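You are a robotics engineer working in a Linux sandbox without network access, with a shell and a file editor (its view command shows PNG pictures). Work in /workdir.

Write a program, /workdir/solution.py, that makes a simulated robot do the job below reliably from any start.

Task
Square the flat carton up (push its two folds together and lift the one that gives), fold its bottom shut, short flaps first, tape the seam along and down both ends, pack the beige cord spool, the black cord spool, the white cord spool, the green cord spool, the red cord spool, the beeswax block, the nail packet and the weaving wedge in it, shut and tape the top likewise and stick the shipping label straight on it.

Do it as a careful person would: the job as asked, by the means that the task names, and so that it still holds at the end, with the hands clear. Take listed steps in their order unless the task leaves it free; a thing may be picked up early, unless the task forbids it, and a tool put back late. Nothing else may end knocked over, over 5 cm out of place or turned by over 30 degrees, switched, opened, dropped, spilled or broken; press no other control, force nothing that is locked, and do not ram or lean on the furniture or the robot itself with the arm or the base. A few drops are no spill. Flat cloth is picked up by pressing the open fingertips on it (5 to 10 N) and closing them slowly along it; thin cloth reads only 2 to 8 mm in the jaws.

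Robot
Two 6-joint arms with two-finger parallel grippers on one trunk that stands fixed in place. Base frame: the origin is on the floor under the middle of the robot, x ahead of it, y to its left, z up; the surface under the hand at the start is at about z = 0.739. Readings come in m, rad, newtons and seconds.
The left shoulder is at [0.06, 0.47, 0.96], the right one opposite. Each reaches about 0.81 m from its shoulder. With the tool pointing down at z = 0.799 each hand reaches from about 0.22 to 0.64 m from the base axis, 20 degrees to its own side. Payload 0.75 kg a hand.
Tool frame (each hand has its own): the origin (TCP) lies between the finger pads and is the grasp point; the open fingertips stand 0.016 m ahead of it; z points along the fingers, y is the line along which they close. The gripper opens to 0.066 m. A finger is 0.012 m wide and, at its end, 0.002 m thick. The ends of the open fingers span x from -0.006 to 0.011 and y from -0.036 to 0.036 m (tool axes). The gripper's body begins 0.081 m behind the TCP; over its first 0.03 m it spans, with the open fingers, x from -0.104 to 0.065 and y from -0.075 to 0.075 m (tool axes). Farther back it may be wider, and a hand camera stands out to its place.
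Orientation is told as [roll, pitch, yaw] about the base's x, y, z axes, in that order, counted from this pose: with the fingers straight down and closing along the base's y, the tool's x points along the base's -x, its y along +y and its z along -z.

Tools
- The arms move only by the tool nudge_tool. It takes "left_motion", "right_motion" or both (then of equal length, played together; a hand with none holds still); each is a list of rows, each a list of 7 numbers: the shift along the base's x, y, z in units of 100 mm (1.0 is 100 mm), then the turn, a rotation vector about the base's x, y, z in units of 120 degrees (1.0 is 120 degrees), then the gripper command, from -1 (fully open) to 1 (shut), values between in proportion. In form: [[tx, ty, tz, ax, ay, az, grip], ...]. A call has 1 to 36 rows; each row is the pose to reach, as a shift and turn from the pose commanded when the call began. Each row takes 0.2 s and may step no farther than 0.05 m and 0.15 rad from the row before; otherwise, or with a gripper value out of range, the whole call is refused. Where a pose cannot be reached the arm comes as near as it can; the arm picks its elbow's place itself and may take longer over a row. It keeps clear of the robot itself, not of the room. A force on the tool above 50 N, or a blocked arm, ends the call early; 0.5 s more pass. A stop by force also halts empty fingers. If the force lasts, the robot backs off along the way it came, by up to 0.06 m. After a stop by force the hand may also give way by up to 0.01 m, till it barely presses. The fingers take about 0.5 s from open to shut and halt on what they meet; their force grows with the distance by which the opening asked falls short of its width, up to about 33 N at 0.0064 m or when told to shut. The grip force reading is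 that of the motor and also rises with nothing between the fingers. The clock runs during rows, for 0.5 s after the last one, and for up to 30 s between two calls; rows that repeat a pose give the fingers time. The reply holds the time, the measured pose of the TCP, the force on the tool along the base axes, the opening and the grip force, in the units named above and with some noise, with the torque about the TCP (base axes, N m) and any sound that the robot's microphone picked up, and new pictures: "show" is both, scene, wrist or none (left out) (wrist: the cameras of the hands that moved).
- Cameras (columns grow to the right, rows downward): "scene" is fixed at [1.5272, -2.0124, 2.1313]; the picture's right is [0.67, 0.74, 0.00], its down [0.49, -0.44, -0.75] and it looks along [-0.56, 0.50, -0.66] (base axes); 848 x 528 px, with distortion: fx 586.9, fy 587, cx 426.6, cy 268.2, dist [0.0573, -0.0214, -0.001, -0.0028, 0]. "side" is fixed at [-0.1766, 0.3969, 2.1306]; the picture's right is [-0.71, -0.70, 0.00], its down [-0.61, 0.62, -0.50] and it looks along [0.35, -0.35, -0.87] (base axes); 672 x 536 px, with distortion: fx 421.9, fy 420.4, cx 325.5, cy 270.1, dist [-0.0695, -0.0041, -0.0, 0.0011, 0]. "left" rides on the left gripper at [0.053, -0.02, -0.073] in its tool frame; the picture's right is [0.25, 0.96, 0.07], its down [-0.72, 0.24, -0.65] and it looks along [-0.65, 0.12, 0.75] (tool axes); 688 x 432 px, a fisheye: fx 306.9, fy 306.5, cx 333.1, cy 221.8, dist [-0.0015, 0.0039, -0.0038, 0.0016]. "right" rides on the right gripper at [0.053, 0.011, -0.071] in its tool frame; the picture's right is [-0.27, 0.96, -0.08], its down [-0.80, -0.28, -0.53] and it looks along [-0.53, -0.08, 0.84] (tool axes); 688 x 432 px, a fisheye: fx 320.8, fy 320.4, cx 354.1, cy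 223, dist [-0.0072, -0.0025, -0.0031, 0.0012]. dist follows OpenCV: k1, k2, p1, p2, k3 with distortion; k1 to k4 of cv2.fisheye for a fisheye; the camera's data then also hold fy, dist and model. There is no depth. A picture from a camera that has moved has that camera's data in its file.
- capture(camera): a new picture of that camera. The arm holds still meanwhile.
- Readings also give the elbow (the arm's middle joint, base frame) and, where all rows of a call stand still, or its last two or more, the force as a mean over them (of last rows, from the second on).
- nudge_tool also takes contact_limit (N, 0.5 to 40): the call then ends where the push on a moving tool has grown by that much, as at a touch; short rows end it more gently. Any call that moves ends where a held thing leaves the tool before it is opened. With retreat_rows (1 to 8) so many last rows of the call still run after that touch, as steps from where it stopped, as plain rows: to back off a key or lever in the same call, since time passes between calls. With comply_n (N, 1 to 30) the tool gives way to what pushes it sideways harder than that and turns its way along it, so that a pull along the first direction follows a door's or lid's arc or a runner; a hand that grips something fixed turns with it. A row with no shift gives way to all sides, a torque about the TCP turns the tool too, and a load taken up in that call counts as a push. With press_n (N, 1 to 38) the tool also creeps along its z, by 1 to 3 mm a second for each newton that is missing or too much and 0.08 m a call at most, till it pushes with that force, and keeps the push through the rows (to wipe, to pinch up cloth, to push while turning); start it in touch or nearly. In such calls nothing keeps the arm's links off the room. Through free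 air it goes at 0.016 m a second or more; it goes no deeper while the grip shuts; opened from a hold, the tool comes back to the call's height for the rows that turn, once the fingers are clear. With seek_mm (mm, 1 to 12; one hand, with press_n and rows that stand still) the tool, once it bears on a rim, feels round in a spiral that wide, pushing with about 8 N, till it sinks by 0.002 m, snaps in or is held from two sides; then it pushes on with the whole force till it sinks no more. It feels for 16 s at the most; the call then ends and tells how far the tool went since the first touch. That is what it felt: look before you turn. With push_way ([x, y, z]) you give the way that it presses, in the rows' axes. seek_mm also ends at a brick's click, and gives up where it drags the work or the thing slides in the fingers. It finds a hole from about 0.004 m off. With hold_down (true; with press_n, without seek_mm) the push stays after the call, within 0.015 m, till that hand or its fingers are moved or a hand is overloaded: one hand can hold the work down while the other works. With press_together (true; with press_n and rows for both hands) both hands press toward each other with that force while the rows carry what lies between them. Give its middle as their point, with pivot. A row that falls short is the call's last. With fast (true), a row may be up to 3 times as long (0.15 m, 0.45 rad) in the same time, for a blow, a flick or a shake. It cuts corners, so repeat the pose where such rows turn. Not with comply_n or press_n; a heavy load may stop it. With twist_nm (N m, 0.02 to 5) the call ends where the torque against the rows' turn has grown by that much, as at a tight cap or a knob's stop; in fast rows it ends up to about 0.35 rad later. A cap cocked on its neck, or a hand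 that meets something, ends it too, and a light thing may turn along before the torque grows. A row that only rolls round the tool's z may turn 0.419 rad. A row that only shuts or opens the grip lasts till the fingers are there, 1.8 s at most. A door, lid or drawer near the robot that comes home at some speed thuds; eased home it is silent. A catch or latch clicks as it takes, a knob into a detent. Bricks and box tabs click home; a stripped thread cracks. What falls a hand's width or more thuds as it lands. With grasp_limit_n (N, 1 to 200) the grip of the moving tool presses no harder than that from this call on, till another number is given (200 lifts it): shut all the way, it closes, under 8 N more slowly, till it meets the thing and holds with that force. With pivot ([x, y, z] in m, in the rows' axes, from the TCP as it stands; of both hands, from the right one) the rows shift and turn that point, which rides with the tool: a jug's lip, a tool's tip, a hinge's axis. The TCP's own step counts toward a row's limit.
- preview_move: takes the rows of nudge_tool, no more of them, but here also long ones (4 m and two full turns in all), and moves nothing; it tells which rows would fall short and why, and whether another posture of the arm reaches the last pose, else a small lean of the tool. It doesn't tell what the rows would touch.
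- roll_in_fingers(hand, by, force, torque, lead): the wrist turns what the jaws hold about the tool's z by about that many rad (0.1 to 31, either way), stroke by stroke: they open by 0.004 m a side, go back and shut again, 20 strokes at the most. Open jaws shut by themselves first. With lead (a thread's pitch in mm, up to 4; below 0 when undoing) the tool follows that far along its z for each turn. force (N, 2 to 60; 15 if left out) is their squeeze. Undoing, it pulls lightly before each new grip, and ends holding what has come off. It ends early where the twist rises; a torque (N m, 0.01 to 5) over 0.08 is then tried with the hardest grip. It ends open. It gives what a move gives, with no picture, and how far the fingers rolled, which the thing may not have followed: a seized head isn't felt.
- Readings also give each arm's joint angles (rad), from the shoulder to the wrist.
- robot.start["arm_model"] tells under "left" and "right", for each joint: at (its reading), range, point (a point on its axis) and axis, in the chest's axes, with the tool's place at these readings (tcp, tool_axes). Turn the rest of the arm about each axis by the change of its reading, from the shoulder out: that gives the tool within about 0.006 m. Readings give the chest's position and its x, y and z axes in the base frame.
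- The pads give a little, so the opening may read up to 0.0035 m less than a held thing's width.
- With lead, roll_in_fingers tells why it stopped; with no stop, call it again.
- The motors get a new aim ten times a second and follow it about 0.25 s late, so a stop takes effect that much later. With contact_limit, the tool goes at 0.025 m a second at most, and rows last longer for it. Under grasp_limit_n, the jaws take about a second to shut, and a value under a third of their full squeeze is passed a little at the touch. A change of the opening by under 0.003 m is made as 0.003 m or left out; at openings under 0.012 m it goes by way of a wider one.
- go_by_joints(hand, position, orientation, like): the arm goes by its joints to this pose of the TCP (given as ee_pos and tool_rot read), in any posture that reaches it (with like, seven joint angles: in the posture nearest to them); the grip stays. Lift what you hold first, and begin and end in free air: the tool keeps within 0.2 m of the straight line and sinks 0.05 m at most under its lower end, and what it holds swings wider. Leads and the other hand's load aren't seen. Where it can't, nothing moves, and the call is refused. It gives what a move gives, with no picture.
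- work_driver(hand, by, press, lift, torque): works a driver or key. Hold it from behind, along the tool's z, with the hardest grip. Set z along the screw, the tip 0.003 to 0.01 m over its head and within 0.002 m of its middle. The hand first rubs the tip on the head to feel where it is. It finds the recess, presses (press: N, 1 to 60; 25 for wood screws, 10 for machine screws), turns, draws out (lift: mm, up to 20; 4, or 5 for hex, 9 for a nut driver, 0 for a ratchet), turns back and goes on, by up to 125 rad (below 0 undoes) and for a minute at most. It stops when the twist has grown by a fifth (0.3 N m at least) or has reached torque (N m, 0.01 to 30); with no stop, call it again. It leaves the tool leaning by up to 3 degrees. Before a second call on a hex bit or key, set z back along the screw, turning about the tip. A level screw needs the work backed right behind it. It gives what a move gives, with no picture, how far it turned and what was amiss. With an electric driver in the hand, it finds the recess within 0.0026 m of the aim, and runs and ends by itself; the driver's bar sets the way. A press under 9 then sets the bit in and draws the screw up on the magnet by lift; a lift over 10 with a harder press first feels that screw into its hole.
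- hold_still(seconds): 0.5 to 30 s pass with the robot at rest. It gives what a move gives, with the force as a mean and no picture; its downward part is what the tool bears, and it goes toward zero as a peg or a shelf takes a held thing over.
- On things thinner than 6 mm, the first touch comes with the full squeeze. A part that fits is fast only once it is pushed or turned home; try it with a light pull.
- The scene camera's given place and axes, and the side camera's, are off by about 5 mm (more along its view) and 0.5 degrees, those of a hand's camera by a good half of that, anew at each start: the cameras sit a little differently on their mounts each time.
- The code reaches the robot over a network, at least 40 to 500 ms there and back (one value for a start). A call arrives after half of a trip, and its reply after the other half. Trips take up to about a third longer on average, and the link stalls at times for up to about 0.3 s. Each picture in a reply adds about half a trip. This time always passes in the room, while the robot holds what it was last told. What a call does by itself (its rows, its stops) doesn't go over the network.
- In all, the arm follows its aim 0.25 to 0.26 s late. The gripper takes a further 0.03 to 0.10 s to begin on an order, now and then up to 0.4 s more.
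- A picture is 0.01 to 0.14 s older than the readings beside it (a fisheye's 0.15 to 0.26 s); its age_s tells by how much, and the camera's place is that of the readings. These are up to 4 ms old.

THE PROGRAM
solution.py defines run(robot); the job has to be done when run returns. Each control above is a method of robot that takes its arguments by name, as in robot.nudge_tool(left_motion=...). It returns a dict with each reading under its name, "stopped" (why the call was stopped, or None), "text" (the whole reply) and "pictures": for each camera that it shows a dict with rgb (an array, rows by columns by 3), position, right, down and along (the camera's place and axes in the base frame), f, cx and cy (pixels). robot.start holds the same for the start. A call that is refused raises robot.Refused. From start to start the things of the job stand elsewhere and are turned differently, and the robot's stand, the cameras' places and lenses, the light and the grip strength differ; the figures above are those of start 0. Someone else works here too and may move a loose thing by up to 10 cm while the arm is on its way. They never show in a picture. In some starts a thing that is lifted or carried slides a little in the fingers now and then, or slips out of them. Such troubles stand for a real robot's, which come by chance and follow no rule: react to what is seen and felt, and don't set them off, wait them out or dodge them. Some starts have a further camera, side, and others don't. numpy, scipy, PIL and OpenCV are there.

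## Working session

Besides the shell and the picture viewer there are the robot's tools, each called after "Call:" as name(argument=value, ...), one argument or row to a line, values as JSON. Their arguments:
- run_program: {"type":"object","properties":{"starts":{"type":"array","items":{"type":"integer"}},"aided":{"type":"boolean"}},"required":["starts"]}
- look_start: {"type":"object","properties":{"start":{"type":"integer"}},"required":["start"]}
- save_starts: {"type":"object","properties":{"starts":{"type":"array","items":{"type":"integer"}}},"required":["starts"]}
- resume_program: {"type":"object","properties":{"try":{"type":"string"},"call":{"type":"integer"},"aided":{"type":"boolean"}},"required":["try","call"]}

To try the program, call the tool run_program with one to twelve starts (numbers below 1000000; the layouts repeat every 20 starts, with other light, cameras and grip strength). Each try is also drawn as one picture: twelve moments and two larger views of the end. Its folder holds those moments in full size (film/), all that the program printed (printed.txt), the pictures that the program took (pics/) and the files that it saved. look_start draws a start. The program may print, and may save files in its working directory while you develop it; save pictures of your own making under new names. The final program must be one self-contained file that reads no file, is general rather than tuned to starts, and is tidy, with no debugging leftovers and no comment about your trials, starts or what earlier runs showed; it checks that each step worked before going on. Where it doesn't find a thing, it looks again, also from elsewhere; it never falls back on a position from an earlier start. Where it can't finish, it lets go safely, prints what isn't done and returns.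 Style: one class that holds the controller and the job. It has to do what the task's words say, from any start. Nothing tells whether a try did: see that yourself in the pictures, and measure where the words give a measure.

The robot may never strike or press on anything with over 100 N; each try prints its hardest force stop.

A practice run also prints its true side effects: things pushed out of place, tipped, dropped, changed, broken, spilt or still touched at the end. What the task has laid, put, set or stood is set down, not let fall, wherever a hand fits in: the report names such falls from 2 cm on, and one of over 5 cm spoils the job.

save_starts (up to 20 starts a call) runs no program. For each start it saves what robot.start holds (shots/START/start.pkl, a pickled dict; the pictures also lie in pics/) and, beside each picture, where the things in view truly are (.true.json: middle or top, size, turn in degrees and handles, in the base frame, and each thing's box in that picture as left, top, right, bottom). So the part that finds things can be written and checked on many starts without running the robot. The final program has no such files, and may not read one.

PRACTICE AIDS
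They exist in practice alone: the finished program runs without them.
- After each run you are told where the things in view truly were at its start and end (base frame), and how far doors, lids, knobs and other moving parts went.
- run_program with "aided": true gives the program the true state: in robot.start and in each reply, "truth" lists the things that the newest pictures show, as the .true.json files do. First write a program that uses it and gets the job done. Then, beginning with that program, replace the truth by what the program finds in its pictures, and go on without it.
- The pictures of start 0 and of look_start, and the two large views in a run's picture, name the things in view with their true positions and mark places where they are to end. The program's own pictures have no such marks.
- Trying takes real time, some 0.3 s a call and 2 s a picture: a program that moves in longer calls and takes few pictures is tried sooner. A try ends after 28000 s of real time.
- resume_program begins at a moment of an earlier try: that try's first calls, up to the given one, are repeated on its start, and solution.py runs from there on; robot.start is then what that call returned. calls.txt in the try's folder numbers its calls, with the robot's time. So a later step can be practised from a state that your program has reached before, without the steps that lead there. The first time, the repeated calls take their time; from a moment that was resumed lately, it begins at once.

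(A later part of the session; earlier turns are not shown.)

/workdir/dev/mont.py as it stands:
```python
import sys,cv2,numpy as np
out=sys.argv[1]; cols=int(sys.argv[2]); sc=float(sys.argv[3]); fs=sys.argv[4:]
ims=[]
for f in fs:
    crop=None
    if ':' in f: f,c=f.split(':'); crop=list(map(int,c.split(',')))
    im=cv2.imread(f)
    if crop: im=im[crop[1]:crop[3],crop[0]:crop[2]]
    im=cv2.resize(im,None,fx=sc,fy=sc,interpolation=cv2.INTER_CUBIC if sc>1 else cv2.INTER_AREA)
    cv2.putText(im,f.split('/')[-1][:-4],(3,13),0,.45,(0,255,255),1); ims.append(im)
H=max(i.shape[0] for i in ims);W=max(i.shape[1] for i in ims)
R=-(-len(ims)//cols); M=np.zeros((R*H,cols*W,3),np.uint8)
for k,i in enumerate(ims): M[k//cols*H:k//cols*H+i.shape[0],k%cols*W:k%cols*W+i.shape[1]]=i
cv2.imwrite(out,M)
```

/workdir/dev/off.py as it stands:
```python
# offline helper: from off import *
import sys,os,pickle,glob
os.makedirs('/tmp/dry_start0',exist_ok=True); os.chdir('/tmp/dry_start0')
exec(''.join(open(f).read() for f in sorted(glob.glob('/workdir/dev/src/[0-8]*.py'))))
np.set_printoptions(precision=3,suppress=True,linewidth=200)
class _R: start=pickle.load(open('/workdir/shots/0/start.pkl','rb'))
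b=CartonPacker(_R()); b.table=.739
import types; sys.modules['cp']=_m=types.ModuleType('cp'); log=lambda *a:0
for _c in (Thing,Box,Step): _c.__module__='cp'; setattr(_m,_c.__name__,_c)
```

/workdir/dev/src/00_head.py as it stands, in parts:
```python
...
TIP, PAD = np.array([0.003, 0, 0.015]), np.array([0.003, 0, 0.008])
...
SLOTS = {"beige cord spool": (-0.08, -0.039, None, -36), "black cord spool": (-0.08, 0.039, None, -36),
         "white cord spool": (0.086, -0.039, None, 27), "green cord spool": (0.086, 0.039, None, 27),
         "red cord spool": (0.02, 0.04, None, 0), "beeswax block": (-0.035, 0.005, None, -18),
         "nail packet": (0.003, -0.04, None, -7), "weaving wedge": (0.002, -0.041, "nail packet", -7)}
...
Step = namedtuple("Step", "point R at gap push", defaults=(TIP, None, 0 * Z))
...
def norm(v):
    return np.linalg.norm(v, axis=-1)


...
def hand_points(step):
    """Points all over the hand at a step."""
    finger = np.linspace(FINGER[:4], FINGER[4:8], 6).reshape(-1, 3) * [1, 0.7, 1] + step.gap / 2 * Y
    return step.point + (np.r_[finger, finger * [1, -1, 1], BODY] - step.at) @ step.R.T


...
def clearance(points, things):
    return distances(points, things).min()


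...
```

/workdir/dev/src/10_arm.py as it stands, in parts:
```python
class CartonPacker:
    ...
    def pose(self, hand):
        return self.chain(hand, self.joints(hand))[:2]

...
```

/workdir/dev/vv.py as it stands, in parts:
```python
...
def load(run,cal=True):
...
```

Call:
run_program(
  starts=[104,105,106,107,108,109],
)

```text
start 104: the program ran to its end; ended at 2164 s after 796 calls; force stops 0; side effects: none; picture: runs/094_start104/film.png
truly, at the start (base frame, m): flat carton middle [0.46, 0.073, 0.732], turned -108.0 degrees; beige cord spool middle [0.586, 0.422, 0.753], turned -78.0 degrees; flat carton inside top [0.417, 0.087, 0.819], turned -108.0 degrees; black cord spool middle [0.453, 0.315, 0.753], turned -35.0 degrees; white cord spool middle [0.36, 0.3, 0.753], turned 12.0 degrees; green cord spool middle [0.477, 0.423, 0.753], turned 86.0 degrees; red cord spool middle [0.365, 0.484, 0.753], turned 112.0 degrees; beeswax block middle [0.698, 0.434, 0.743], turned 111.0 degrees; nail packet middle [0.56, 0.25, 0.745], turned 82.0 degrees; weaving wedge middle [0.647, 0.248, 0.741], turned -84.0 degrees; shipping label middle [0.68, -0.277, 0.806], turned -112.0 degrees; flat carton left bottom flap middle [0.385, 0.134, 0.739], turned to 0.0 degrees (shut 90.0, open 0.0); flat carton back bottom flap middle [0.318, -0.059, 0.742], turned to 0.0 degrees (shut 90.0, open 0.0); flat carton front bottom flap middle [0.37, 0.102, 0.732], turned to 0.0 degrees (shut 90.0, open 0.0); flat carton left wall middle [0.471, 0.106, 0.739], turned to 2.0 degrees (shut 90.0, open 0.0); flat carton back wall middle [0.407, -0.089, 0.742], turned to 178.0 degrees (shut 90.0, open 0.0)
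truly, at the end (base frame, m): beige cord spool middle [0.374, -0.11, 0.76], turned -156.0 degrees; flat carton inside top [0.387, -0.024, 0.738], turned -70.0 degrees; black cord spool middle [0.46, -0.084, 0.76], turned -107.0 degrees; white cord spool middle [0.31, 0.044, 0.76], turned -37.0 degrees; green cord spool middle [0.395, 0.07, 0.76], turned 13.0 degrees; red cord spool middle [0.436, 0.005, 0.757], turned 33.0 degrees; beeswax block middle [0.41, -0.058, 0.75], turned 105.0 degrees; nail packet middle [0.346, -0.035, 0.75], turned 110.0 degrees; weaving wedge middle [0.352, -0.042, 0.784], turned -64.0 degrees; shipping label middle [0.351, -0.041, 0.836], turned 21.0 degrees; flat carton back top flap middle [0.346, -0.039, 0.834], turned to 90.2 degrees (shut 90.0, open 0.0); flat carton left top flap middle [0.359, 0.05, 0.83], turned to 89.9 degrees (shut 90.0, open 0.0); flat carton right top flap middle [0.414, -0.097, 0.83], turned to 89.9 degrees (shut 90.0, open 0.0); flat carton left wall middle [0.344, 0.091, 0.783], turned to 89.9 degrees (shut 90.0, open 0.0); flat carton back wall middle [0.305, -0.054, 0.783], turned to 90.1 degrees (shut 90.0, open 0.0); flat carton front top flap middle [0.427, -0.008, 0.834], turned to 90.1 degrees (shut 90.0, open 0.0)
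truly, parts that move: flat carton left bottom flap turns from 90 (shut) to 0 (open) degrees: 0 at the start, 0 to 102.7 on the way, 89.7 at the end; flat carton back bottom flap turns from 90 (shut) to 0 (open) degrees: 0 at the start, 0 to 90.3 on the way, 90 at the end; flat carton front bottom flap turns from 90 (shut) to 0 (open) degrees: 0 at the start, 0 to 90.3 on the way, 90 at the end; flat carton left wall turns from 90 (shut) to 0 (open) degrees: 2 at the start, 2 to 135 on the way, 89.9 at the end; flat carton back wall turns from 90 (shut) to 0 (open) degrees: 178 at the start, 45 to 178 on the way, 90.1 at the end; flat carton right bottom flap turns from 90 (shut) to 0 (open) degrees: -0 at the start, -0 to 97.4 on the way, 89.7 at the end; flat carton back top flap turns from 90 (shut) to 0 (open) degrees: 0 at the start, 0 to 90.3 on the way, 90.2 at the end; flat carton front top flap turns from 90 (shut) to 0 (open) degrees: 0 at the start, 0 to 90.3 on the way, 90.1 at the end
Trouble: the red cord spool is not where it was
Trouble: stopped in row 9 (left hand): the held thing left the tool; the commanded pose is now the measured one

start 105: the program ran to its end; ended at 1734 s after 674 calls; force stops 0; side effects: none; picture: runs/094_start105/film.png
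truly, at the start (base frame, m): beige cord spool middle [0.321, 0.315, 0.758], turned -113.0 degrees; flat carton inside top [0.401, 0.101, 0.825], turned -93.0 degrees; black cord spool middle [0.41, 0.343, 0.758], turned -51.0 degrees; white cord spool middle [0.437, 0.405, 0.758], turned -8.0 degrees; green cord spool middle [0.336, 0.425, 0.758], turned 80.0 degrees; red cord spool middle [0.534, 0.445, 0.758], turned 127.0 degrees; beeswax block middle [0.635, 0.436, 0.749], turned -79.0 degrees; nail packet middle [0.541, 0.335, 0.751], turned -75.0 degrees; weaving wedge middle [0.604, 0.311, 0.746], turned -87.0 degrees; shipping label middle [0.576, -0.293, 0.811], turned -93.0 degrees; flat carton front bottom flap middle [0.352, 0.103, 0.738], turned to 0.0 degrees (shut 90.0, open 0.0); flat carton left bottom flap middle [0.358, 0.138, 0.745], turned to 0.0 degrees (shut 90.0, open 0.0); flat carton back bottom flap middle [0.343, -0.066, 0.748], turned to 0.0 degrees (shut 90.0, open 0.0); flat carton left wall middle [0.447, 0.134, 0.745], turned to 2.0 degrees (shut 90.0, open 0.0); flat carton back wall middle [0.437, -0.071, 0.748], turned to 178.0 degrees (shut 90.0, open 0.0); flat carton front top flap middle [0.539, 0.094, 0.738], turned to 0.0 degrees (shut 90.0, open 0.0)
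truly, at the end (base frame, m): flat carton middle [0.471, 0.018, 0.788], turned -69.0 degrees; flat carton inside top [0.39, -0.013, 0.744], turned -69.0 degrees; white cord spool middle [0.321, 0.054, 0.765], turned -55.0 degrees; green cord spool middle [0.404, 0.085, 0.765], turned 19.0 degrees; red cord spool middle [0.427, 0.022, 0.763], turned 47.0 degrees; beeswax block middle [0.41, -0.047, 0.756], turned -66.0 degrees; nail packet middle [0.346, -0.026, 0.756], turned -67.0 degrees; weaving wedge middle [0.347, -0.028, 0.78], turned -69.0 degrees; shipping label middle [0.352, -0.033, 0.841], turned 21.0 degrees; flat carton left top flap middle [0.362, 0.06, 0.835], turned to 89.9 degrees (shut 90.0, open 0.0); flat carton back top flap middle [0.349, -0.029, 0.839], turned to 90.2 degrees (shut 90.0, open 0.0); flat carton right top flap middle [0.418, -0.087, 0.835], turned to 89.9 degrees (shut 90.0, open 0.0); flat carton left wall middle [0.346, 0.101, 0.788], turned to 90.0 degrees (shut 90.0, open 0.0); flat carton front top flap middle [0.431, 0.002, 0.839], turned to 90.1 degrees (shut 90.0, open 0.0); flat carton back wall middle [0.309, -0.044, 0.788], turned to 90.0 degrees (shut 90.0, open 0.0); flat carton right wall middle [0.433, -0.127, 0.788], turned to 90.0 degrees (shut 90.0, open 0.0)
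truly, parts that move: flat carton front bottom flap turns from 90 (shut) to 0 (open) degrees: 0 at the start, 0 to 90.3 on the way, 90 at the end; flat carton left bottom flap turns from 90 (shut) to 0 (open) degrees: 0 at the start, 0 to 96.8 on the way, 89.7 at the end; flat carton back bottom flap turns from 90 (shut) to 0 (open) degrees: 0 at the start, 0 to 90.3 on the way, 90 at the end; flat carton left wall turns from 90 (shut) to 0 (open) degrees: 2 at the start, 2 to 134.5 on the way, 90 at the end; flat carton back wall turns from 90 (shut) to 0 (open) degrees: 178 at the start, 45.5 to 178 on the way, 90 at the end; flat carton front top flap turns from 90 (shut) to 0 (open) degrees: 0 at the start, 0 to 90.3 on the way, 90.1 at the end; flat carton right bottom flap turns from 90 (shut) to 0 (open) degrees: -0 at the start, -0 to 94.8 on the way, 89.7 at the end; flat carton back top flap turns from 90 (shut) to 0 (open) degrees: 0 at the start, 0 to 90.3 on the way, 90.2 at the end

start 106: the program ran to its end; ended at 2103 s after 763 calls; force stops 1, the hardest at 50 N; side effects: none; picture: runs/094_start106/film.png
truly, at the start (base frame, m): flat carton middle [0.43, 0.1, 0.745], turned -98.0 degrees; beige cord spool middle [0.445, 0.257, 0.766], turned -73.0 degrees; flat carton inside top [0.386, 0.106, 0.832], turned -98.0 degrees; black cord spool middle [0.634, 0.379, 0.766], turned -57.0 degrees; white cord spool middle [0.326, 0.384, 0.766], turned -23.0 degrees; green cord spool middle [0.354, 0.302, 0.766], turned 70.0 degrees; red cord spool middle [0.39, 0.479, 0.766], turned 118.0 degrees; beeswax block middle [0.536, 0.261, 0.755], turned -103.0 degrees; nail packet middle [0.502, 0.405, 0.759], turned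 -1.0 degrees; weaving wedge middle [0.615, 0.241, 0.754], turned -91.0 degrees; shipping label middle [0.483, -0.301, 0.818], turned -101.0 degrees; flat carton back bottom flap middle [0.314, -0.056, 0.755], turned to 0.0 degrees (shut 90.0, open 0.0); flat carton back wall middle [0.407, -0.068, 0.755], turned to 178.0 degrees (shut 90.0, open 0.0); flat carton right bottom flap middle [0.314, -0.091, 0.748], turned to -0.0 degrees (shut 90.0, open 0.0); flat carton front bottom flap middle [0.337, 0.113, 0.745], turned to 0.0 degrees (shut 90.0, open 0.0); flat carton back top flap middle [0.5, -0.081, 0.755], turned to 0.0 degrees (shut 90.0, open 0.0)
truly, at the end (base frame, m): beige cord spool middle [0.376, -0.107, 0.773], turned -81.0 degrees; flat carton inside top [0.391, -0.025, 0.751], turned -70.0 degrees; black cord spool middle [0.466, -0.087, 0.773], turned -123.0 degrees; white cord spool middle [0.323, 0.045, 0.773], turned -108.0 degrees; green cord spool middle [0.408, 0.069, 0.773], turned 60.0 degrees; red cord spool middle [0.442, 0.006, 0.771], turned 59.0 degrees; beeswax block middle [0.411, -0.063, 0.762], turned -74.0 degrees; nail packet middle [0.356, -0.038, 0.763], turned -69.0 degrees; weaving wedge middle [0.359, -0.046, 0.798], turned -70.0 degrees; shipping label middle [0.357, -0.044, 0.848], turned 21.0 degrees; flat carton back top flap middle [0.35, -0.04, 0.846], turned to 90.2 degrees (shut 90.0, open 0.0); flat carton left top flap middle [0.364, 0.049, 0.843], turned to 89.9 degrees (shut 90.0, open 0.0); flat carton right top flap middle [0.418, -0.099, 0.843], turned to 89.9 degrees (shut 90.0, open 0.0); flat carton left wall middle [0.349, 0.089, 0.796], turned to 89.9 degrees (shut 90.0, open 0.0); flat carton back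 wall middle [0.31, -0.055, 0.796], turned to 90.1 degrees (shut 90.0, open 0.0); flat carton front top flap middle [0.432, -0.01, 0.846], turned to 90.1 degrees (shut 90.0, open 0.0)
truly, parts that move: flat carton back bottom flap turns from 90 (shut) to 0 (open) degrees: 0 at the start, 0 to 90.3 on the way, 90.1 at the end; flat carton back wall turns from 90 (shut) to 0 (open) degrees: 178 at the start, 45 to 178 on the way, 90.1 at the end; flat carton right bottom flap turns from 90 (shut) to 0 (open) degrees: -0 at the start, -0 to 96.9 on the way, 89.7 at the end; flat carton front bottom flap turns from 90 (shut) to 0 (open) degrees: 0 at the start, 0 to 90.3 on the way, 90 at the end; flat carton back top flap turns from 90 (shut) to 0 (open) degrees: 0 at the start, 0 to 90.3 on the way, 90.2 at the end; flat carton left bottom flap turns from 90 (shut) to 0 (open) degrees: 0 at the start, -0.1 to 102.2 on the way, 89.7 at the end; flat carton left wall turns from 90 (shut) to 0 (open) degrees: 2 at the start, 2 to 135 on the way, 89.9 at the end; flat carton front top flap turns from 90 (shut) to 0 (open) degrees: 0 at the start, -1.3 to 90.3 on the way, 90.1 at the end
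Trouble: stopped in row 6 (right hand): the force on the tool passed its limit at 50 N (the readings are from after the stop); the commanded pose is now the measured one
Trouble: the green cord spool is not where it was

start 107: the program ran to its end; ended at 1776 s after 696 calls; force stops 0; side effects: none; picture: runs/094_start107/film.png
truly, at the start (base frame, m): flat carton middle [0.447, 0.066, 0.745], turned -96.0 degrees; beige cord spool middle [0.379, 0.359, 0.765], turned -93.0 degrees; flat carton inside top [0.403, 0.071, 0.831], turned -96.0 degrees; black cord spool middle [0.476, 0.273, 0.765], turned -45.0 degrees; white cord spool middle [0.536, 0.366, 0.765], turned -4.0 degrees; green cord spool middle [0.334, 0.305, 0.765], turned 31.0 degrees; red cord spool middle [0.452, 0.343, 0.765], turned 115.0 degrees; beeswax block middle [0.568, 0.27, 0.754], turned -69.0 degrees; nail packet middle [0.666, 0.356, 0.757], turned -61.0 degrees; weaving wedge middle [0.636, 0.191, 0.753], turned -95.0 degrees; shipping label middle [0.557, -0.332, 0.818], turned -96.0 degrees; flat carton front bottom flap middle [0.354, 0.076, 0.745], turned to 0.0 degrees (shut 90.0, open 0.0); flat carton back bottom flap middle [0.336, -0.093, 0.755], turned to 0.0 degrees (shut 90.0, open 0.0); flat carton left bottom flap middle [0.361, 0.11, 0.752], turned to 0.0 degrees (shut 90.0, open 0.0); flat carton back wall middle [0.43, -0.103, 0.755], turned to 178.0 degrees (shut 90.0, open 0.0); flat carton left wall middle [0.45, 0.101, 0.752], turned to 2.0 degrees (shut 90.0, open 0.0)
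truly, at the end (base frame, m): beige cord spool middle [0.374, -0.109, 0.772], turned 152.0 degrees; flat carton inside top [0.385, -0.016, 0.751], turned -68.0 degrees; black cord spool middle [0.463, -0.077, 0.772], turned -46.0 degrees; white cord spool middle [0.307, 0.05, 0.772], turned -89.0 degrees; green cord spool middle [0.392, 0.083, 0.772], turned -44.0 degrees; red cord spool middle [0.433, 0.022, 0.77], turned 66.0 degrees; beeswax block middle [0.409, -0.052, 0.761], turned -69.0 degrees; nail packet middle [0.349, -0.027, 0.762], turned -68.0 degrees; weaving wedge middle [0.353, -0.038, 0.786], turned -67.0 degrees; shipping label middle [0.35, -0.034, 0.848], turned 22.0 degrees; flat carton back top flap middle [0.344, -0.033, 0.846], turned to 90.2 degrees (shut 90.0, open 0.0); flat carton left top flap middle [0.355, 0.056, 0.842], turned to 89.9 degrees (shut 90.0, open 0.0); flat carton right top flap middle [0.414, -0.089, 0.842], turned to 89.9 degrees (shut 90.0, open 0.0); flat carton left wall middle [0.339, 0.096, 0.795], turned to 89.8 degrees (shut 90.0, open 0.0); flat carton back wall middle [0.304, -0.049, 0.795], turned to 90.2 degrees (shut 90.0, open 0.0); flat carton front top flap middle [0.425, 0.0, 0.846], turned to 90.1 degrees (shut 90.0, open 0.0)
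truly, parts that move: flat carton front bottom flap turns from 90 (shut) to 0 (open) degrees: 0 at the start, 0 to 90.3 on the way, 90 at the end; flat carton back bottom flap turns from 90 (shut) to 0 (open) degrees: 0 at the start, 0 to 90.3 on the way, 90 at the end; flat carton left bottom flap turns from 90 (shut) to 0 (open) degrees: 0 at the start, 0 to 99.1 on the way, 89.7 at the end; flat carton back wall turns from 90 (shut) to 0 (open) degrees: 178 at the start, 45 to 178 on the way, 90.2 at the end; flat carton left wall turns from 90 (shut) to 0 (open) degrees: 2 at the start, 2 to 135 on the way, 89.8 at the end; flat carton right bottom flap turns from 90 (shut) to 0 (open) degrees: -0 at the start, -0 to 97.5 on the way, 89.7 at the end; flat carton back top flap turns from 90 (shut) to 0 (open) degrees: 0 at the start, 0 to 90.3 on the way, 90.2 at the end; flat carton front top flap turns from 90 (shut) to 0 (open) degrees: 0 at the start, 0 to 90.3 on the way, 90.1 at the end

start 108: the program ran to its end; ended at 1420 s after 603 calls; force stops 1, the hardest at 50 N; side effects: none; picture: runs/094_start108/film.png
truly, at the start (base frame, m): flat carton middle [0.463, 0.072, 0.745], turned -94.0 degrees; beige cord spool middle [0.38, 0.378, 0.765], turned -79.0 degrees; flat carton inside top [0.418, 0.075, 0.832], turned -94.0 degrees; black cord spool middle [0.419, 0.291, 0.765], turned -77.0 degrees; white cord spool middle [0.471, 0.347, 0.765], turned 3.0 degrees; green cord spool middle [0.537, 0.357, 0.765], turned 58.0 degrees; red cord spool middle [0.346, 0.288, 0.765], turned 77.0 degrees; beeswax block middle [0.549, 0.279, 0.756], turned -104.0 degrees; nail packet middle [0.673, 0.354, 0.758], turned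 -81.0 degrees; weaving wedge middle [0.638, 0.232, 0.753], turned -122.0 degrees; shipping label middle [0.582, -0.324, 0.819], turned -94.0 degrees; flat carton back bottom flap middle [0.356, -0.09, 0.755], turned to 0.0 degrees (shut 90.0, open 0.0); flat carton front bottom flap middle [0.369, 0.079, 0.745], turned to 0.0 degrees (shut 90.0, open 0.0); flat carton left bottom flap middle [0.376, 0.114, 0.752], turned to 0.0 degrees (shut 90.0, open 0.0); flat carton back wall middle [0.45, -0.098, 0.755], turned to 178.0 degrees (shut 90.0, open 0.0); flat carton left wall middle [0.466, 0.107, 0.752], turned to 2.0 degrees (shut 90.0, open 0.0)
truly, at the end (base frame, m): flat carton middle [0.433, 0.089, 0.796], turned -57.0 degrees; beige cord spool middle [0.366, -0.048, 0.772], turned -103.0 degrees; flat carton inside top [0.36, 0.043, 0.751], turned -57.0 degrees; black cord spool middle [0.444, -0.002, 0.772], turned -122.0 degrees; white cord spool middle [0.274, 0.085, 0.772], turned -39.0 degrees; green cord spool middle [0.347, 0.136, 0.772], turned 45.0 degrees; red cord spool middle [0.394, 0.085, 0.771], turned 50.0 degrees; beeswax block middle [0.389, 0.026, 0.762], turned -55.0 degrees; nail packet middle [0.744, 0.32, 0.758], turned -83.0 degrees; weaving wedge middle [0.638, 0.232, 0.753], turned -122.0 degrees; shipping label middle [0.582, -0.324, 0.819], turned -94.0 degrees; red tape gun middle [0.43, -0.428, 0.772], turned 4.0 degrees; flat carton left top flap middle [0.296, 0.142, 0.886], turned to 1.2 degrees (shut 90.0, open 0.0); label feeder middle [0.608, -0.326, 0.781], turned -94.0 degrees; flat carton front top flap middle [0.444, 0.097, 0.887], turned to -18.6 degrees (shut 90.0, open 0.0); flat carton left wall middle [0.296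, 0.142, 0.796], turned to 87.7 degrees (shut 90.0, open 0.0)
truly, parts that move: flat carton back bottom flap turns from 90 (shut) to 0 (open) degrees: 0 at the start, 0 to 90.3 on the way, 90.1 at the end; flat carton front bottom flap turns from 90 (shut) to 0 (open) degrees: 0 at the start, 0 to 90.3 on the way, 90 at the end; flat carton left bottom flap turns from 90 (shut) to 0 (open) degrees: 0 at the start, 0 to 98.4 on the way, 89.8 at the end; flat carton back wall turns from 90 (shut) to 0 (open) degrees: 178 at the start, 45 to 178 on the way, 92.3 at the end; flat carton left wall turns from 90 (shut) to 0 (open) degrees: 2 at the start, 2 to 135 on the way, 87.7 at the end; flat carton right bottom flap turns from 90 (shut) to 0 (open) degrees: -0 at the start, -0 to 96.6 on the way, 89.8 at the end; flat carton back top flap turns from 90 (shut) to 0 (open) degrees: 0 at the start, 0 to 0.4 on the way, 0.3 at the end; flat carton front top flap turns from 90 (shut) to 0 (open) degrees: 0 at the start, -20.1 to 0.5 on the way, -18.6 at the end
Trouble: the nail packet is not where it was
Trouble: the fingers missed the nail packet
Trouble: stopped in row 4 (left hand): the force on the tool passed its limit at 50 N (the readings are from after the stop); the commanded pose is now the measured one
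Trouble: the fingers missed the nail packet
Not done: pack the nail packet, pack the weaving wedge, fold the top, tape the top, stick the label on

start 109: the program ran to its end; ended at 1949 s after 675 calls; force stops 0; side effects: none; picture: runs/094_start109/film.png
truly, at the start (base frame, m): flat carton middle [0.422, 0.137, 0.739], turned -85.0 degrees; beige cord spool middle [0.469, 0.463, 0.76], turned -79.0 degrees; flat carton inside top [0.378, 0.133, 0.826], turned -85.0 degrees; black cord spool middle [0.366, 0.366, 0.76], turned -18.0 degrees; white cord spool middle [0.279, 0.354, 0.76], turned 28.0 degrees; green cord spool middle [0.259, 0.475, 0.76], turned 78.0 degrees; red cord spool middle [0.374, 0.445, 0.76], turned 101.0 degrees; beeswax block middle [0.48, 0.358, 0.75], turned -82.0 degrees; nail packet middle [0.577, 0.457, 0.754], turned -105.0 degrees; weaving wedge middle [0.544, 0.328, 0.748], turned -80.0 degrees; shipping label middle [0.602, -0.235, 0.813], turned -85.0 degrees; flat carton back bottom flap middle [0.342, -0.04, 0.749], turned to 0.0 degrees (shut 90.0, open 0.0); flat carton right bottom flap middle [0.349, -0.075, 0.742], turned to -0.0 degrees (shut 90.0, open 0.0); flat carton front bottom flap middle [0.329, 0.129, 0.739], turned to 0.0 degrees (shut 90.0, open 0.0); flat carton left bottom flap middle [0.33, 0.165, 0.746], turned to 0.0 degrees (shut 90.0, open 0.0); flat carton back wall middle [0.436, -0.032, 0.749], turned to 178.0 degrees (shut 90.0, open 0.0)
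truly, at the end (base frame, m): beige cord spool middle [0.379, -0.104, 0.767], turned 177.0 degrees; flat carton inside top [0.39, -0.015, 0.745], turned -69.0 degrees; black cord spool middle [0.461, -0.069, 0.767], turned -88.0 degrees; white cord spool middle [0.321, 0.053, 0.767], turned -9.0 degrees; green cord spool middle [0.402, 0.085, 0.767], turned 0.0 degrees; red cord spool middle [0.433, 0.025, 0.766], turned 27.0 degrees; beeswax block middle [0.409, -0.044, 0.757], turned -76.0 degrees; nail packet middle [0.344, -0.031, 0.759], turned 112.0 degrees; weaving wedge middle [0.351, -0.035, 0.785], turned -70.0 degrees; shipping label middle [0.354, -0.036, 0.843], turned 21.0 degrees; flat carton left top flap middle [0.362, 0.058, 0.837], turned to 89.9 degrees (shut 90.0, open 0.0); flat carton back top flap middle [0.349, -0.032, 0.84], turned to 90.1 degrees (shut 90.0, open 0.0); flat carton right top flap middle [0.418, -0.089, 0.837], turned to 89.9 degrees (shut 90.0, open 0.0); flat carton left wall middle [0.346, 0.098, 0.79], turned to 89.7 degrees (shut 90.0, open 0.0); flat carton back wall middle [0.309, -0.047, 0.79], turned to 90.3 degrees (shut 90.0, open 0.0); flat carton front top flap middle [0.431, 0.0, 0.84], turned to 90.1 degrees (shut 90.0, open 0.0)
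truly, parts that move: flat carton back bottom flap turns from 90 (shut) to 0 (open) degrees: 0 at the start, 0 to 90.3 on the way, 90 at the end; flat carton right bottom flap turns from 90 (shut) to 0 (open) degrees: -0 at the start, -0 to 96.6 on the way, 89.7 at the end; flat carton front bottom flap turns from 90 (shut) to 0 (open) degrees: 0 at the start, 0 to 90.3 on the way, 90 at the end; flat carton left bottom flap turns from 90 (shut) to 0 (open) degrees: 0 at the start, 0 to 97.9 on the way, 89.7 at the end; flat carton back wall turns from 90 (shut) to 0 (open) degrees: 178 at the start, 45 to 178 on the way, 90.3 at the end; flat carton left wall turns from 90 (shut) to 0 (open) degrees: 2 at the start, 2 to 135 on the way, 89.7 at the end; flat carton back top flap turns from 90 (shut) to 0 (open) degrees: 0 at the start, 0 to 90.3 on the way, 90.1 at the end; flat carton front top flap turns from 90 (shut) to 0 (open) degrees: 0 at the start, -0.4 to 90.3 on the way, 90.1 at the end
```

```bash
cd /workdir; python3 dev/ck.py '094*'; cp /tmp/m.png /tmp/m1.png; ls runs/094_start108 runs/094_start108/film; ls runs/094_start108/pics/*.png | tail -52 | sed 's/.*\///; s/.png//' | tr '\n' ' '; sed -n '480,484p' runs/094_start108/calls.txt | cut -c1-200
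```

```text
runs/094_start108:
calls.txt
film
film.png
pics
printed.txt
solution.py

runs/094_start108/film:
00_0s.png
01_35s.png
02_73s.png
03_139s.png
04_217s.png
05_331s.png
06_466s.png
07_642s.png
08_844s.png
09_1040s.png
10_1222s.png
11_1420s.png
349_left 352_left 355_right 359_right 367_left 370_left 374_right 377_right 383_left 399_left 414_left 430_left 446_left 461_left 477_left 491_left 494_left 497_right 501_right 505_left 508_left 511_left 514_left 517_left 520_left 526_left 543_left 546_left 549_right 552_right 556_left 559_left 562_left 566_left 569_left 572_left 578_left 593_left 596_left 599_right 602_right 612_left 615_left 618_right 621_right 625_left 628_left 631_left 635_left 638_left 641_left 648_left 480 1168.9 s nudge_tool
481 1169.7 s go_by_joints
482 1170.9 s nudge_tool
483 1173.3 s nudge_tool
484 1174.7 s nudge_tool
```

View /tmp/m1.png

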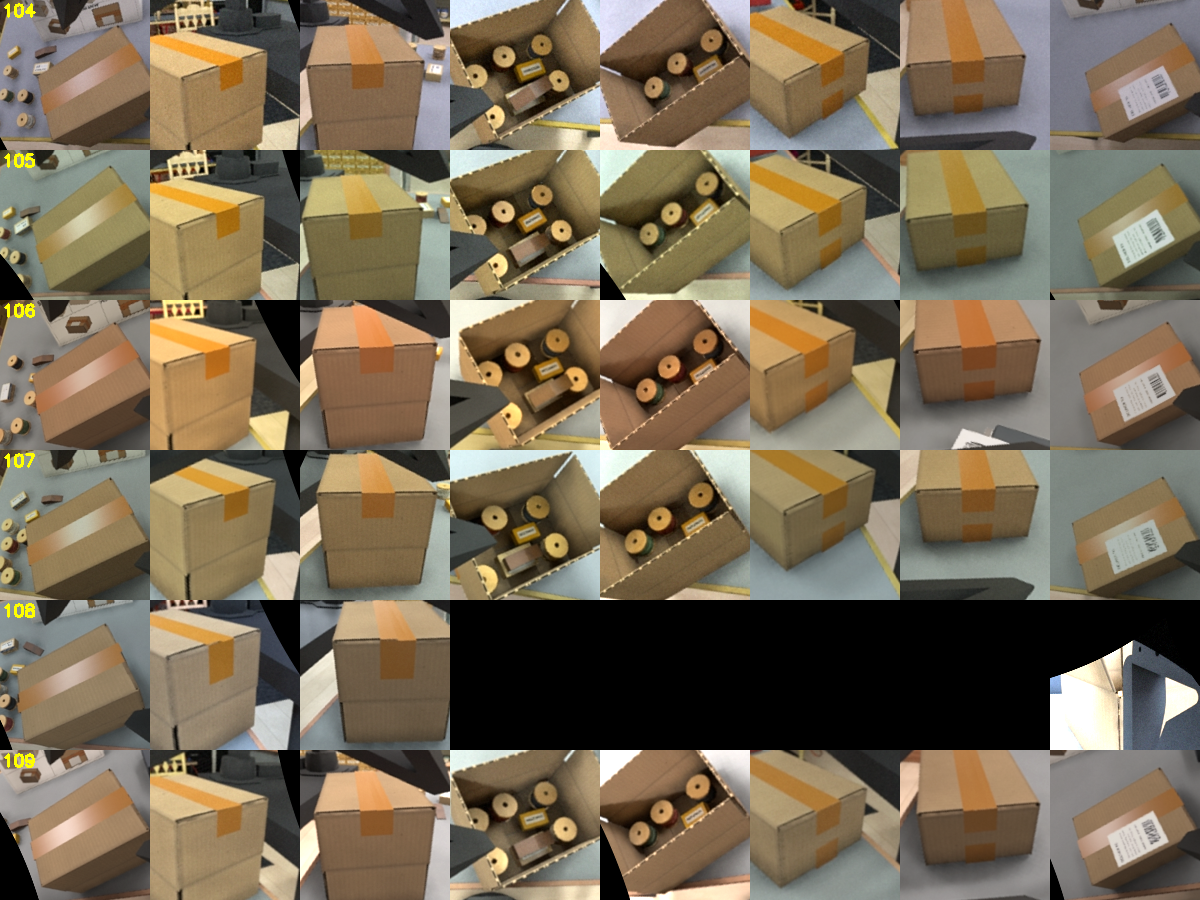

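```bash
cd /workdir && P=runs/094_start108/pics; python3 dev/mont.py /tmp/m.png 3 0.6 $P/477_left.png $P/505_left.png $P/508_left.png $P/517_left.png $P/520_left.png $P/526_left.png
```

```text
(no output)
```

View /tmp/m.png

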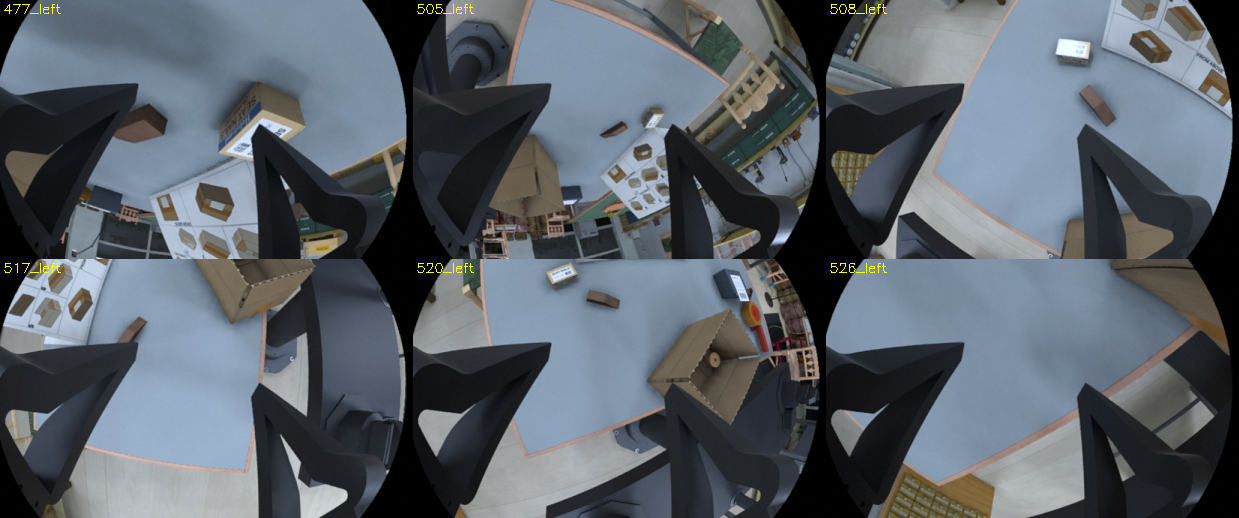

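```bash
cd /workdir && cat dev/gw.py; cat > /tmp/mv.py <<'E'
import sys; sys.path.insert(0,'/workdir/dev')
from off import *
seen=set(); tot=set()
for f in sorted(glob.glob('/workdir/runs/0[6789]*/state.pkl')):
    run=f.split('/')[3]
    if run<'068': continue
    try: S=pickle.load(open(f,'rb'))
    except: continue
    last={}
    for n,s in sorted(S.items()):
        if len(s.get('packed',[]))==8: tot.add(run[9:])
        for k,t in s['T'].items():
            if k in SLOTS or k in('red tape gun','label feeder'):
                c=np.array(t['centre'])
                if k in last and k not in s['packed'] and not s['has_gun'] and norm((c-last[k][0])[:2])>.03 and abs(c[2]-last[k][0][2])<.02 and c[2]<.79 and (run[9:],k) not in seen:
                    seen.add((run[9:],k)); print(run[:3],run[9:],k[:6],last[k][0][:2],c[:2],'d%.0f'%(1000*norm(c-last[k][0])),'r%.2f'%norm(c[:2]-[.06,.47]),'yaw',t['yaw']-last[k][1],'tilt',t['tilt'],'held' if s.get('held') else '')
                last[k]=c,t['yaw']
print(len(tot))
E
python3 /tmp/mv.py; python3 - <<'E'
import json,glob
for st in range(13):
    T={}
    for f in glob.glob(f'/workdir/shots/{st}/pics/*.true.json'):
        for t in json.load(open(f)): T[t['name']]=t
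    if st==0: print(list(T))
    for k,t in T.items():
        if 'leaf' in k: print(st,{a:t[a] for a in t if a in('centre','size','yaw','tilt','top')})
E
```

```text
# goods matches on all survey views: best match / best far-away second match for block, packet, wedge
import sys; sys.path.insert(0,'/workdir/dev')
from vv import *
import types; sys.modules['cp']=_m=types.ModuleType('cp'); _m.Thing,_m.Box,_m.Step=Thing,Box,Step
if not os.path.exists('/tmp/gw.pkl'):
    D=[]; seen=set()
    for f in sorted(glob.glob('/workdir/runs/0[678]*_start*/log.pkl')):
        run=f.split('/')[-2]
        if run<'068' or not run.split('start')[1].isdigit() or run.split('start')[1] in seen or 'STEP 0' not in open(f[:-3]+'txt').read(): continue
        seen.add(run.split('start')[1]); b,V,T=load(run); T={}
        for i in range(20,26): T.update(b.TT[i])
        flat=[v['flat'] for v in pickle.load(open(f'/workdir/runs/{run}/state.pkl','rb')).values() if v['flat'] is not None][0]
        D.append((run,b.offset,b.mount,b.table,flat,[tuple(v) for v in V[20:26]],T))
    pickle.dump(D,open('/tmp/gw.pkl','wb'))
class R: start=pickle.load(open('/workdir/shots/0/start.pkl','rb'))
b=CartonPacker(R())
for run,b.offset,b.mount,b.table,b.flat,vs,T in pickle.load(open('/tmp/gw.pkl','rb')):
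    vs=[View(*v) for v in vs]; sec={}; sp=CartonPacker.spot
    def spot(v,kind,a,count=1,taken=()): r=sp(b,v,kind,a,count+1,taken); sec[kind]=r[-1]; return r[:-1]
    b.spot=spot; G=b.find_goods(vs); out=[]
    for n in SLOTS:
        g=G[n]; m=min((k for k in SLOTS if k in T),key=lambda k:norm(T[k]['centre'][:2]-g.foot[:2])); d=norm(T[m]['centre'][:2]-g.foot[:2])
        out.append('%d%s'%(g.match*100,'!FAR' if d>.025 else '' if m==n else '!'+m[:3])+('/%d'%(sec[g.kind].match*100) if n not in list(CORDS)[:4] else ''))
    print(run[9:],*out)
068 7 white  [0.536 0.366] [0.538 0.287] d79 r0.51 yaw -1.0 tilt 0 
080 34 black  [0.379 0.299] [0.404 0.348] d55 r0.36 yaw 0.0 tilt 0 
084 33 red co [0.449 0.409] [0.502 0.395] d55 r0.45 yaw 0.0 tilt 0 
087 42 beige  [0.271 0.438] [0.323 0.413] d58 r0.27 yaw -2.0 tilt 0 
087 47 nail p [0.666 0.356] [0.709 0.297] d73 r0.67 yaw -1.0 tilt 0 
088 46 beige  [0.447 0.268] [0.445 0.303] d36 r0.42 yaw 71.0 tilt 90 
088 46 black  [0.634 0.379] [0.673 0.335] d59 r0.63 yaw -2.0 tilt 0 
089 44 beeswa [0.698 0.434] [0.616 0.437] d82 r0.56 yaw 0.0 tilt 2 
089 48 nail p [0.672 0.354] [0.594 0.367] d79 r0.54 yaw 0.0 tilt 0 
089 48 weavin [0.633 0.235] [0.559 0.264] d79 r0.54 yaw 0.0 tilt 2 
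089 67 weavin [0.63  0.191] [0.557 0.22 ] d79 r0.56 yaw -1.0 tilt 0 
26Traceback (most recent call last):
  File "<stdin>", line 5, in <module>
TypeError: string indices must be integers, not 'str'
```

```bash
cd /workdir && grep -A14 'STEP 5 ' runs/088_start46/log.txt | cut -c1-150; grep -h 'slipped\|left the tool\|did not come' runs/0[6789]*/log.txt | grep TROUBLE | sed -E "s/.*\[(.*)\] Trouble.*/\1/; s/[0-9(),']//g" | sort | uniq -c; python3 - <<'E'
import pickle
L=pickle.load(open('/workdir/runs/092_start49/log.pkl','rb'))[0]
T={}
for c,o,r in L[:26]: T.update({t['name']:t for t in r['truth']})
print([k for k in T if 'carton' not in k and 'spool' not in k])
E
```

```text
== STEP 5 pack the beige cord spool #655 t1658 pic108
beige cord spool [0.442 0.312 0.743] 0.53 [-0.006 -0.002  0.   ] 0.22
TROUBLE #680 [('pack', 1247), ('pick', 1208)] Trouble('the beige cord spool is not where it was')
box [0.37, 0.053, 118.194, 90.929, 0.47, 1.851, 1.411, 2.081] 0.9
#702 L679 l [ 0  1 -1] r [-1 -1  2] 90 [0.37, 0.051, 0.751] -62.0 bT=1 lT=1 lW=89
beige cord spool [0.442 0.312 0.743] 0.53 [-0.006 -0.002  0.   ] 0.22
width 0.0448
#734 L1256 l [-1  2 -1] r [-2 -2  3] 90 [0.37, 0.051, 0.751] -62.0 bW=91 rW=89
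#736 L1265 l [-3  0 -6] r [-2 -2  3] 90 [0.37, 0.051, 0.751] -62.0 bT=1 bW=91 rW=89
   [0.37, 0.051] -62.0 bei(-81,-45,33;90)
== STEP 6 pack the black cord spool #740 t1848 pic127
black cord spool [0.626 0.388 0.743] 0.79 [-0.02   0.012  0.   ] 0.14
TROUBLE #744 [('pack', 1247), ('pick', 1208)] Trouble('the black cord spool is not where it was')
box [0.37, 0.054, 118.448, 90.77, 1.075, 2.01, 0.953, 2.229] 0.9
#766 L679 l [ 0  0 -1] r [-1  0  0] 90 [0.37, 0.051, 0.751] -62.0 bT=1 lT=1 lW=89
      1 pack 
      1 pack  move  play 
      5 pack  pick  move 
      1 tape  tape_seam  take_gun 
      1 withdraw  put_back  move 
['beeswax block', 'nail packet', 'weaving wedge', 'shipping label', 'red tape gun', 'label feeder', 'leaflet']
```

```bash
cd /workdir && cat > /tmp/tp.py <<'E'
import sys; sys.path.insert(0,'/workdir/dev')
from off import *
S=pickle.load(open('/workdir/runs/088_start46/state.pkl','rb')); last=None
for n,s in sorted(S.items()):
    t=s['T'].get('beige cord spool')
    if t and n<700 and (last is None or norm(np.array(t['centre'])-last)>.002): print(n,t['centre'],t['tilt']); last=np.array(t['centre'])
for f in sorted(glob.glob('/workdir/runs/0[89]*/state.pkl')):
    if f.split('/')[3]<'084': continue
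    S=pickle.load(open(f,'rb')); t=next((s['T']['leaflet'] for s in S.values() if 'leaflet' in s['T']),None)
    if t: print(f.split('/')[3][9:],t['centre'],t['size'],t['yaw'],t['tilt'])
E
python3 /tmp/tp.py | uniq | awk '!s[$0]++'; grep -n 'STEP [1-4] ' runs/088_start46/log.txt; grep -v 'nudge_tool$\|hold_still$\|capture$\|go_by_joints$' runs/094_start106/calls.txt | head -5 | cut -c1-160
```

```text
1 [0.445, 0.257, 0.766] 0
118 [0.447, 0.268, 0.777] 39
119 [0.445, 0.303, 0.768] 90
31 [0.844, 0.112, 0.87] [0.42, 0.193, 0.265] -89.0 0
33 [0.86, 0.043, 0.871] [0.42, 0.193, 0.265] -95.0 0
43 [0.849, 0.153, 0.875] [0.42, 0.193, 0.265] -93.0 0
42 [0.83, 0.177, 0.871] [0.42, 0.193, 0.265] -85.0 0
45 [0.844, 0.084, 0.869] [0.42, 0.193, 0.265] -93.0 0
46 [0.762, -0.038, 0.876] [0.42, 0.193, 0.265] -87.0 0
47 [0.844, 0.031, 0.876] [0.42, 0.193, 0.265] -96.0 0
48 [0.861, 0.046, 0.876] [0.42, 0.193, 0.265] -94.0 0
51 [0.844, 0.112, 0.87] [0.42, 0.193, 0.265] -89.0 0
44 [0.772, 0.05, 0.863] [0.42, 0.193, 0.265] -98.0 0
52 [0.824, 0.082, 0.863] [0.42, 0.193, 0.265] -91.0 0
67 [0.844, 0.031, 0.876] [0.42, 0.193, 0.265] -96.0 0
100 [0.833, 0.084, 0.872] [0.42, 0.193, 0.265] -93.0 0
66 [0.762, -0.038, 0.876] [0.42, 0.193, 0.265] -87.0 0
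49 [0.82, 0.173, 0.87] [0.42, 0.193, 0.265] -85.0 0
50 [0.82, 0.137, 0.871] [0.42, 0.193, 0.265] -89.0 0
3:== STEP 1 square the carton up #90 t201 pic26
34:== STEP 2 fold the bottom #157 t396 pic36
49:== STEP 3 tape the bottom #194 t521 pic42
248:== STEP 4 turn the carton over #616 t1535 pic100
```

```bash
cd /workdir && sed -n 3,33p runs/088_start46/log.txt | cut -c1-130; cat > /tmp/tq.py <<'E'
import sys; sys.path.insert(0,'/workdir/dev')
from off import *
for run in ('088_start46','091_start66','087_start46'):
    S=pickle.load(open(f'/workdir/runs/{run}/state.pkl','rb')); print(run)
    for n in range(100,125):
        b.__dict__.update(S[n]); p,R=b.pose('left'); st=Step(p,R,0*Z,b.gap['left']); c=clearance(hand_points(st),[*b.goods.values()])
        if c<.02: print(n,(p+R@TIP),'clear %.0f'%(c*1000),b.T.get('beige cord spool',{}).get('centre'),b.goods['beige cord spool'].foot)
E
python3 /tmp/tq.py
```

```text
== STEP 1 square the carton up #90 t201 pic26
room [ 0.37   0.085  0.743 -0.   ] 0.004799999999999999 -0.0195888524363454
#94 L727 l [8 3 2] r [3 1 2] 0 [0.38, 0.104, 0.832] -97.0 bW=178 lW=2 rW=2
#95 L728 l [-2  2 -4] r [-2 -1 -3] 0 [0.38, 0.104, 0.832] -97.0 lW=2 rW=2
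flat [ 0.422  0.103  0.743 -6.101  2.   ] 0.93
room [ 0.37   0.085  0.743 -0.   ] 0.004799999999999999 -0.014938307185477354
#106 L727 l [7 4 2] r [3 1 2] 0 [0.373, 0.101, 0.832] -96.0 bW=178 lW=2 rW=2
#107 L728 l [-1  2 -3] r [-1 -3 -3] 0 [0.372, 0.101, 0.832] -96.0 bW=178 lW=2 rW=2
flat [ 0.415  0.101  0.743 -5.181  2.   ] 0.94
#119 L755 l [-2  0  2] r [ 0 -1  1] 0 [0.372, 0.101, 0.832] -96.0 lW=2 rW=2
#120 L757 l [ 2 -1  1] r [2 2 1] 0 [0.372, 0.101, 0.832] -96.0 bW=178 lW=2 rW=2
#121 L760 l [ 2 -1  1] r [3 2 0] 0 [0.372, 0.101, 0.832] -96.0 bW=178 lW=2 rW=2
#122 L760 l [ 9  8 -1] r [ 9 -6 -1] 0 [0.372, 0.101, 0.832] -96.0 bW=178 lW=2 rW=2
#123 L762 l [ 5  1 -1] r [ 5  0 -1] 0 [0.372, 0.1, 0.832] -96.0 bW=178 lW=2 rW=2
#124 L762 l [7 0 0] r [5 0 0] 0 [0.373, 0.1, 0.832] -96.0 bW=178 lW=2 rW=2
#125 L767 l [4 1 1] r [1 0 0] 0 [0.368, 0.078, 0.832] -96.0 bW=150 lW=30 rW=30
span 0.411809277488815 0.39962107841031075
#126 L793 l [0 0 0] r [ 1 -2  2] 1 [0.341, -0.032, 0.834] -91.0 bW=93 lW=87 rW=87
#127 L803 l [ 6  5 -5] r [ 4 -5  0] 47 [0.342, -0.139, 0.891] -92.0 bW=45 lW=135 rW=135
#129 L808 l [2 1 1] r [-1  1  1] 1 [0.342, -0.045, 0.833] -91.0 bW=88 lW=92 rW=92
#130 L810 l [-2  0 -1] r [ 0 -1 -1] 0 [0.341, -0.045, 0.832] -91.0 lW=91 rW=91
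flat [ 0.376 -0.04   0.743 -1.99   2.   ] 0.18
flat [ 0.411 -0.041  0.743 -2.896 36.56 ] 0.27
flat [ 0.41  -0.041  0.743 -2.642 36.841] 0.27
flat [ 0.387 -0.041  0.743 -0.592 90.398] 0.82
clamp 0.250941659325077
#142 L847 l [ 4  1 -1] r [ 6 -2 -1] None [0.344, -0.027, 0.833] -91.0 lW=81 rW=81
#143 L848 l [ 0 -1  1] r [ 5 -5 -1] None [0.384, -0.025, 0.925] -62.0 
#144 L850 l [-1  1  4] r [ 0 -1 -6] None [0.384, -0.023, 0.924] -62.0 lW=89 rW=89
box [0.386, -0.02, 118.932, 89.079, -0.654, 0.779, 0.332, 0.552] 0.83
#156 L679 l [-1 -1 -1] r [ 0 -1  0] 90 [0.384, -0.023, 0.924] -62.0 rW=89
088_start46
118 [0.433 0.225 0.767] clear -3 [0.447, 0.268, 0.777] [0.44  0.264 0.743]
119 [0.426 0.234 0.744] clear -18 [0.445, 0.303, 0.768] [0.44  0.264 0.743]
120 [0.433 0.227 0.747] clear -13 [0.445, 0.303, 0.768] [0.44  0.264 0.743]
121 [0.433 0.227 0.747] clear -13 [0.445, 0.303, 0.768] [0.44  0.264 0.743]
122 [0.431 0.222 0.745] clear -12 [0.445, 0.303, 0.768] [0.44  0.264 0.743]
123 [0.431 0.221 0.745] clear -11 [0.445, 0.303, 0.768] [0.44  0.264 0.743]
124 [0.433 0.22  0.746] clear -10 [0.445, 0.303, 0.768] [0.44  0.264 0.743]
091_start66
106 [0.393 0.222 0.764] clear 7 [0.445, 0.257, 0.766] [0.44  0.262 0.742]
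107 [0.382 0.227 0.742] clear 2 [0.445, 0.257, 0.766] [0.44  0.262 0.742]
108 [0.392 0.219 0.746] clear 4 [0.445, 0.257, 0.766] [0.44  0.262 0.742]
109 [0.392 0.219 0.743] clear 3 [0.445, 0.257, 0.766] [0.44  0.262 0.742]
110 [0.393 0.219 0.743] clear 3 [0.445, 0.257, 0.766] [0.44  0.262 0.742]
111 [0.393 0.219 0.743] clear 3 [0.445, 0.257, 0.766] [0.44  0.262 0.742]
112 [0.393 0.219 0.743] clear 3 [0.445, 0.257, 0.766] [0.44  0.262 0.742]
113 [0.389 0.213 0.743] clear 3 [0.445, 0.257, 0.766] [0.44  0.262 0.742]
114 [0.389 0.213 0.744] clear 4 [0.445, 0.257, 0.766] [0.44  0.262 0.742]
115 [0.39  0.212 0.744] clear 4 [0.445, 0.257, 0.766] [0.44  0.262 0.742]
116 [0.389 0.191 0.746] clear 7 [0.445, 0.257, 0.766] [0.44  0.262 0.742]
117 [0.393 0.097 0.749] clear 16 [0.445, 0.257, 0.766] [0.44  0.262 0.742]
087_start46
118 [0.435 0.227 0.766] clear -4 [0.451, 0.27, 0.776] [0.44  0.264 0.743]
119 [0.43  0.234 0.745] clear -17 [0.449, 0.295, 0.776] [0.44  0.264 0.743]
120 [0.435 0.228 0.747] clear -13 [0.45, 0.302, 0.768] [0.44  0.264 0.743]
121 [0.435 0.228 0.747] clear -13 [0.45, 0.302, 0.768] [0.44  0.264 0.743]
122 [0.433 0.222 0.746] clear -11 [0.45, 0.302, 0.768] [0.44  0.264 0.743]
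123 [0.433 0.222 0.746] clear -11 [0.45, 0.302, 0.768] [0.44  0.264 0.743]
124 [0.433 0.221 0.747] clear -10 [0.45, 0.302, 0.768] [0.44  0.264 0.743]
```

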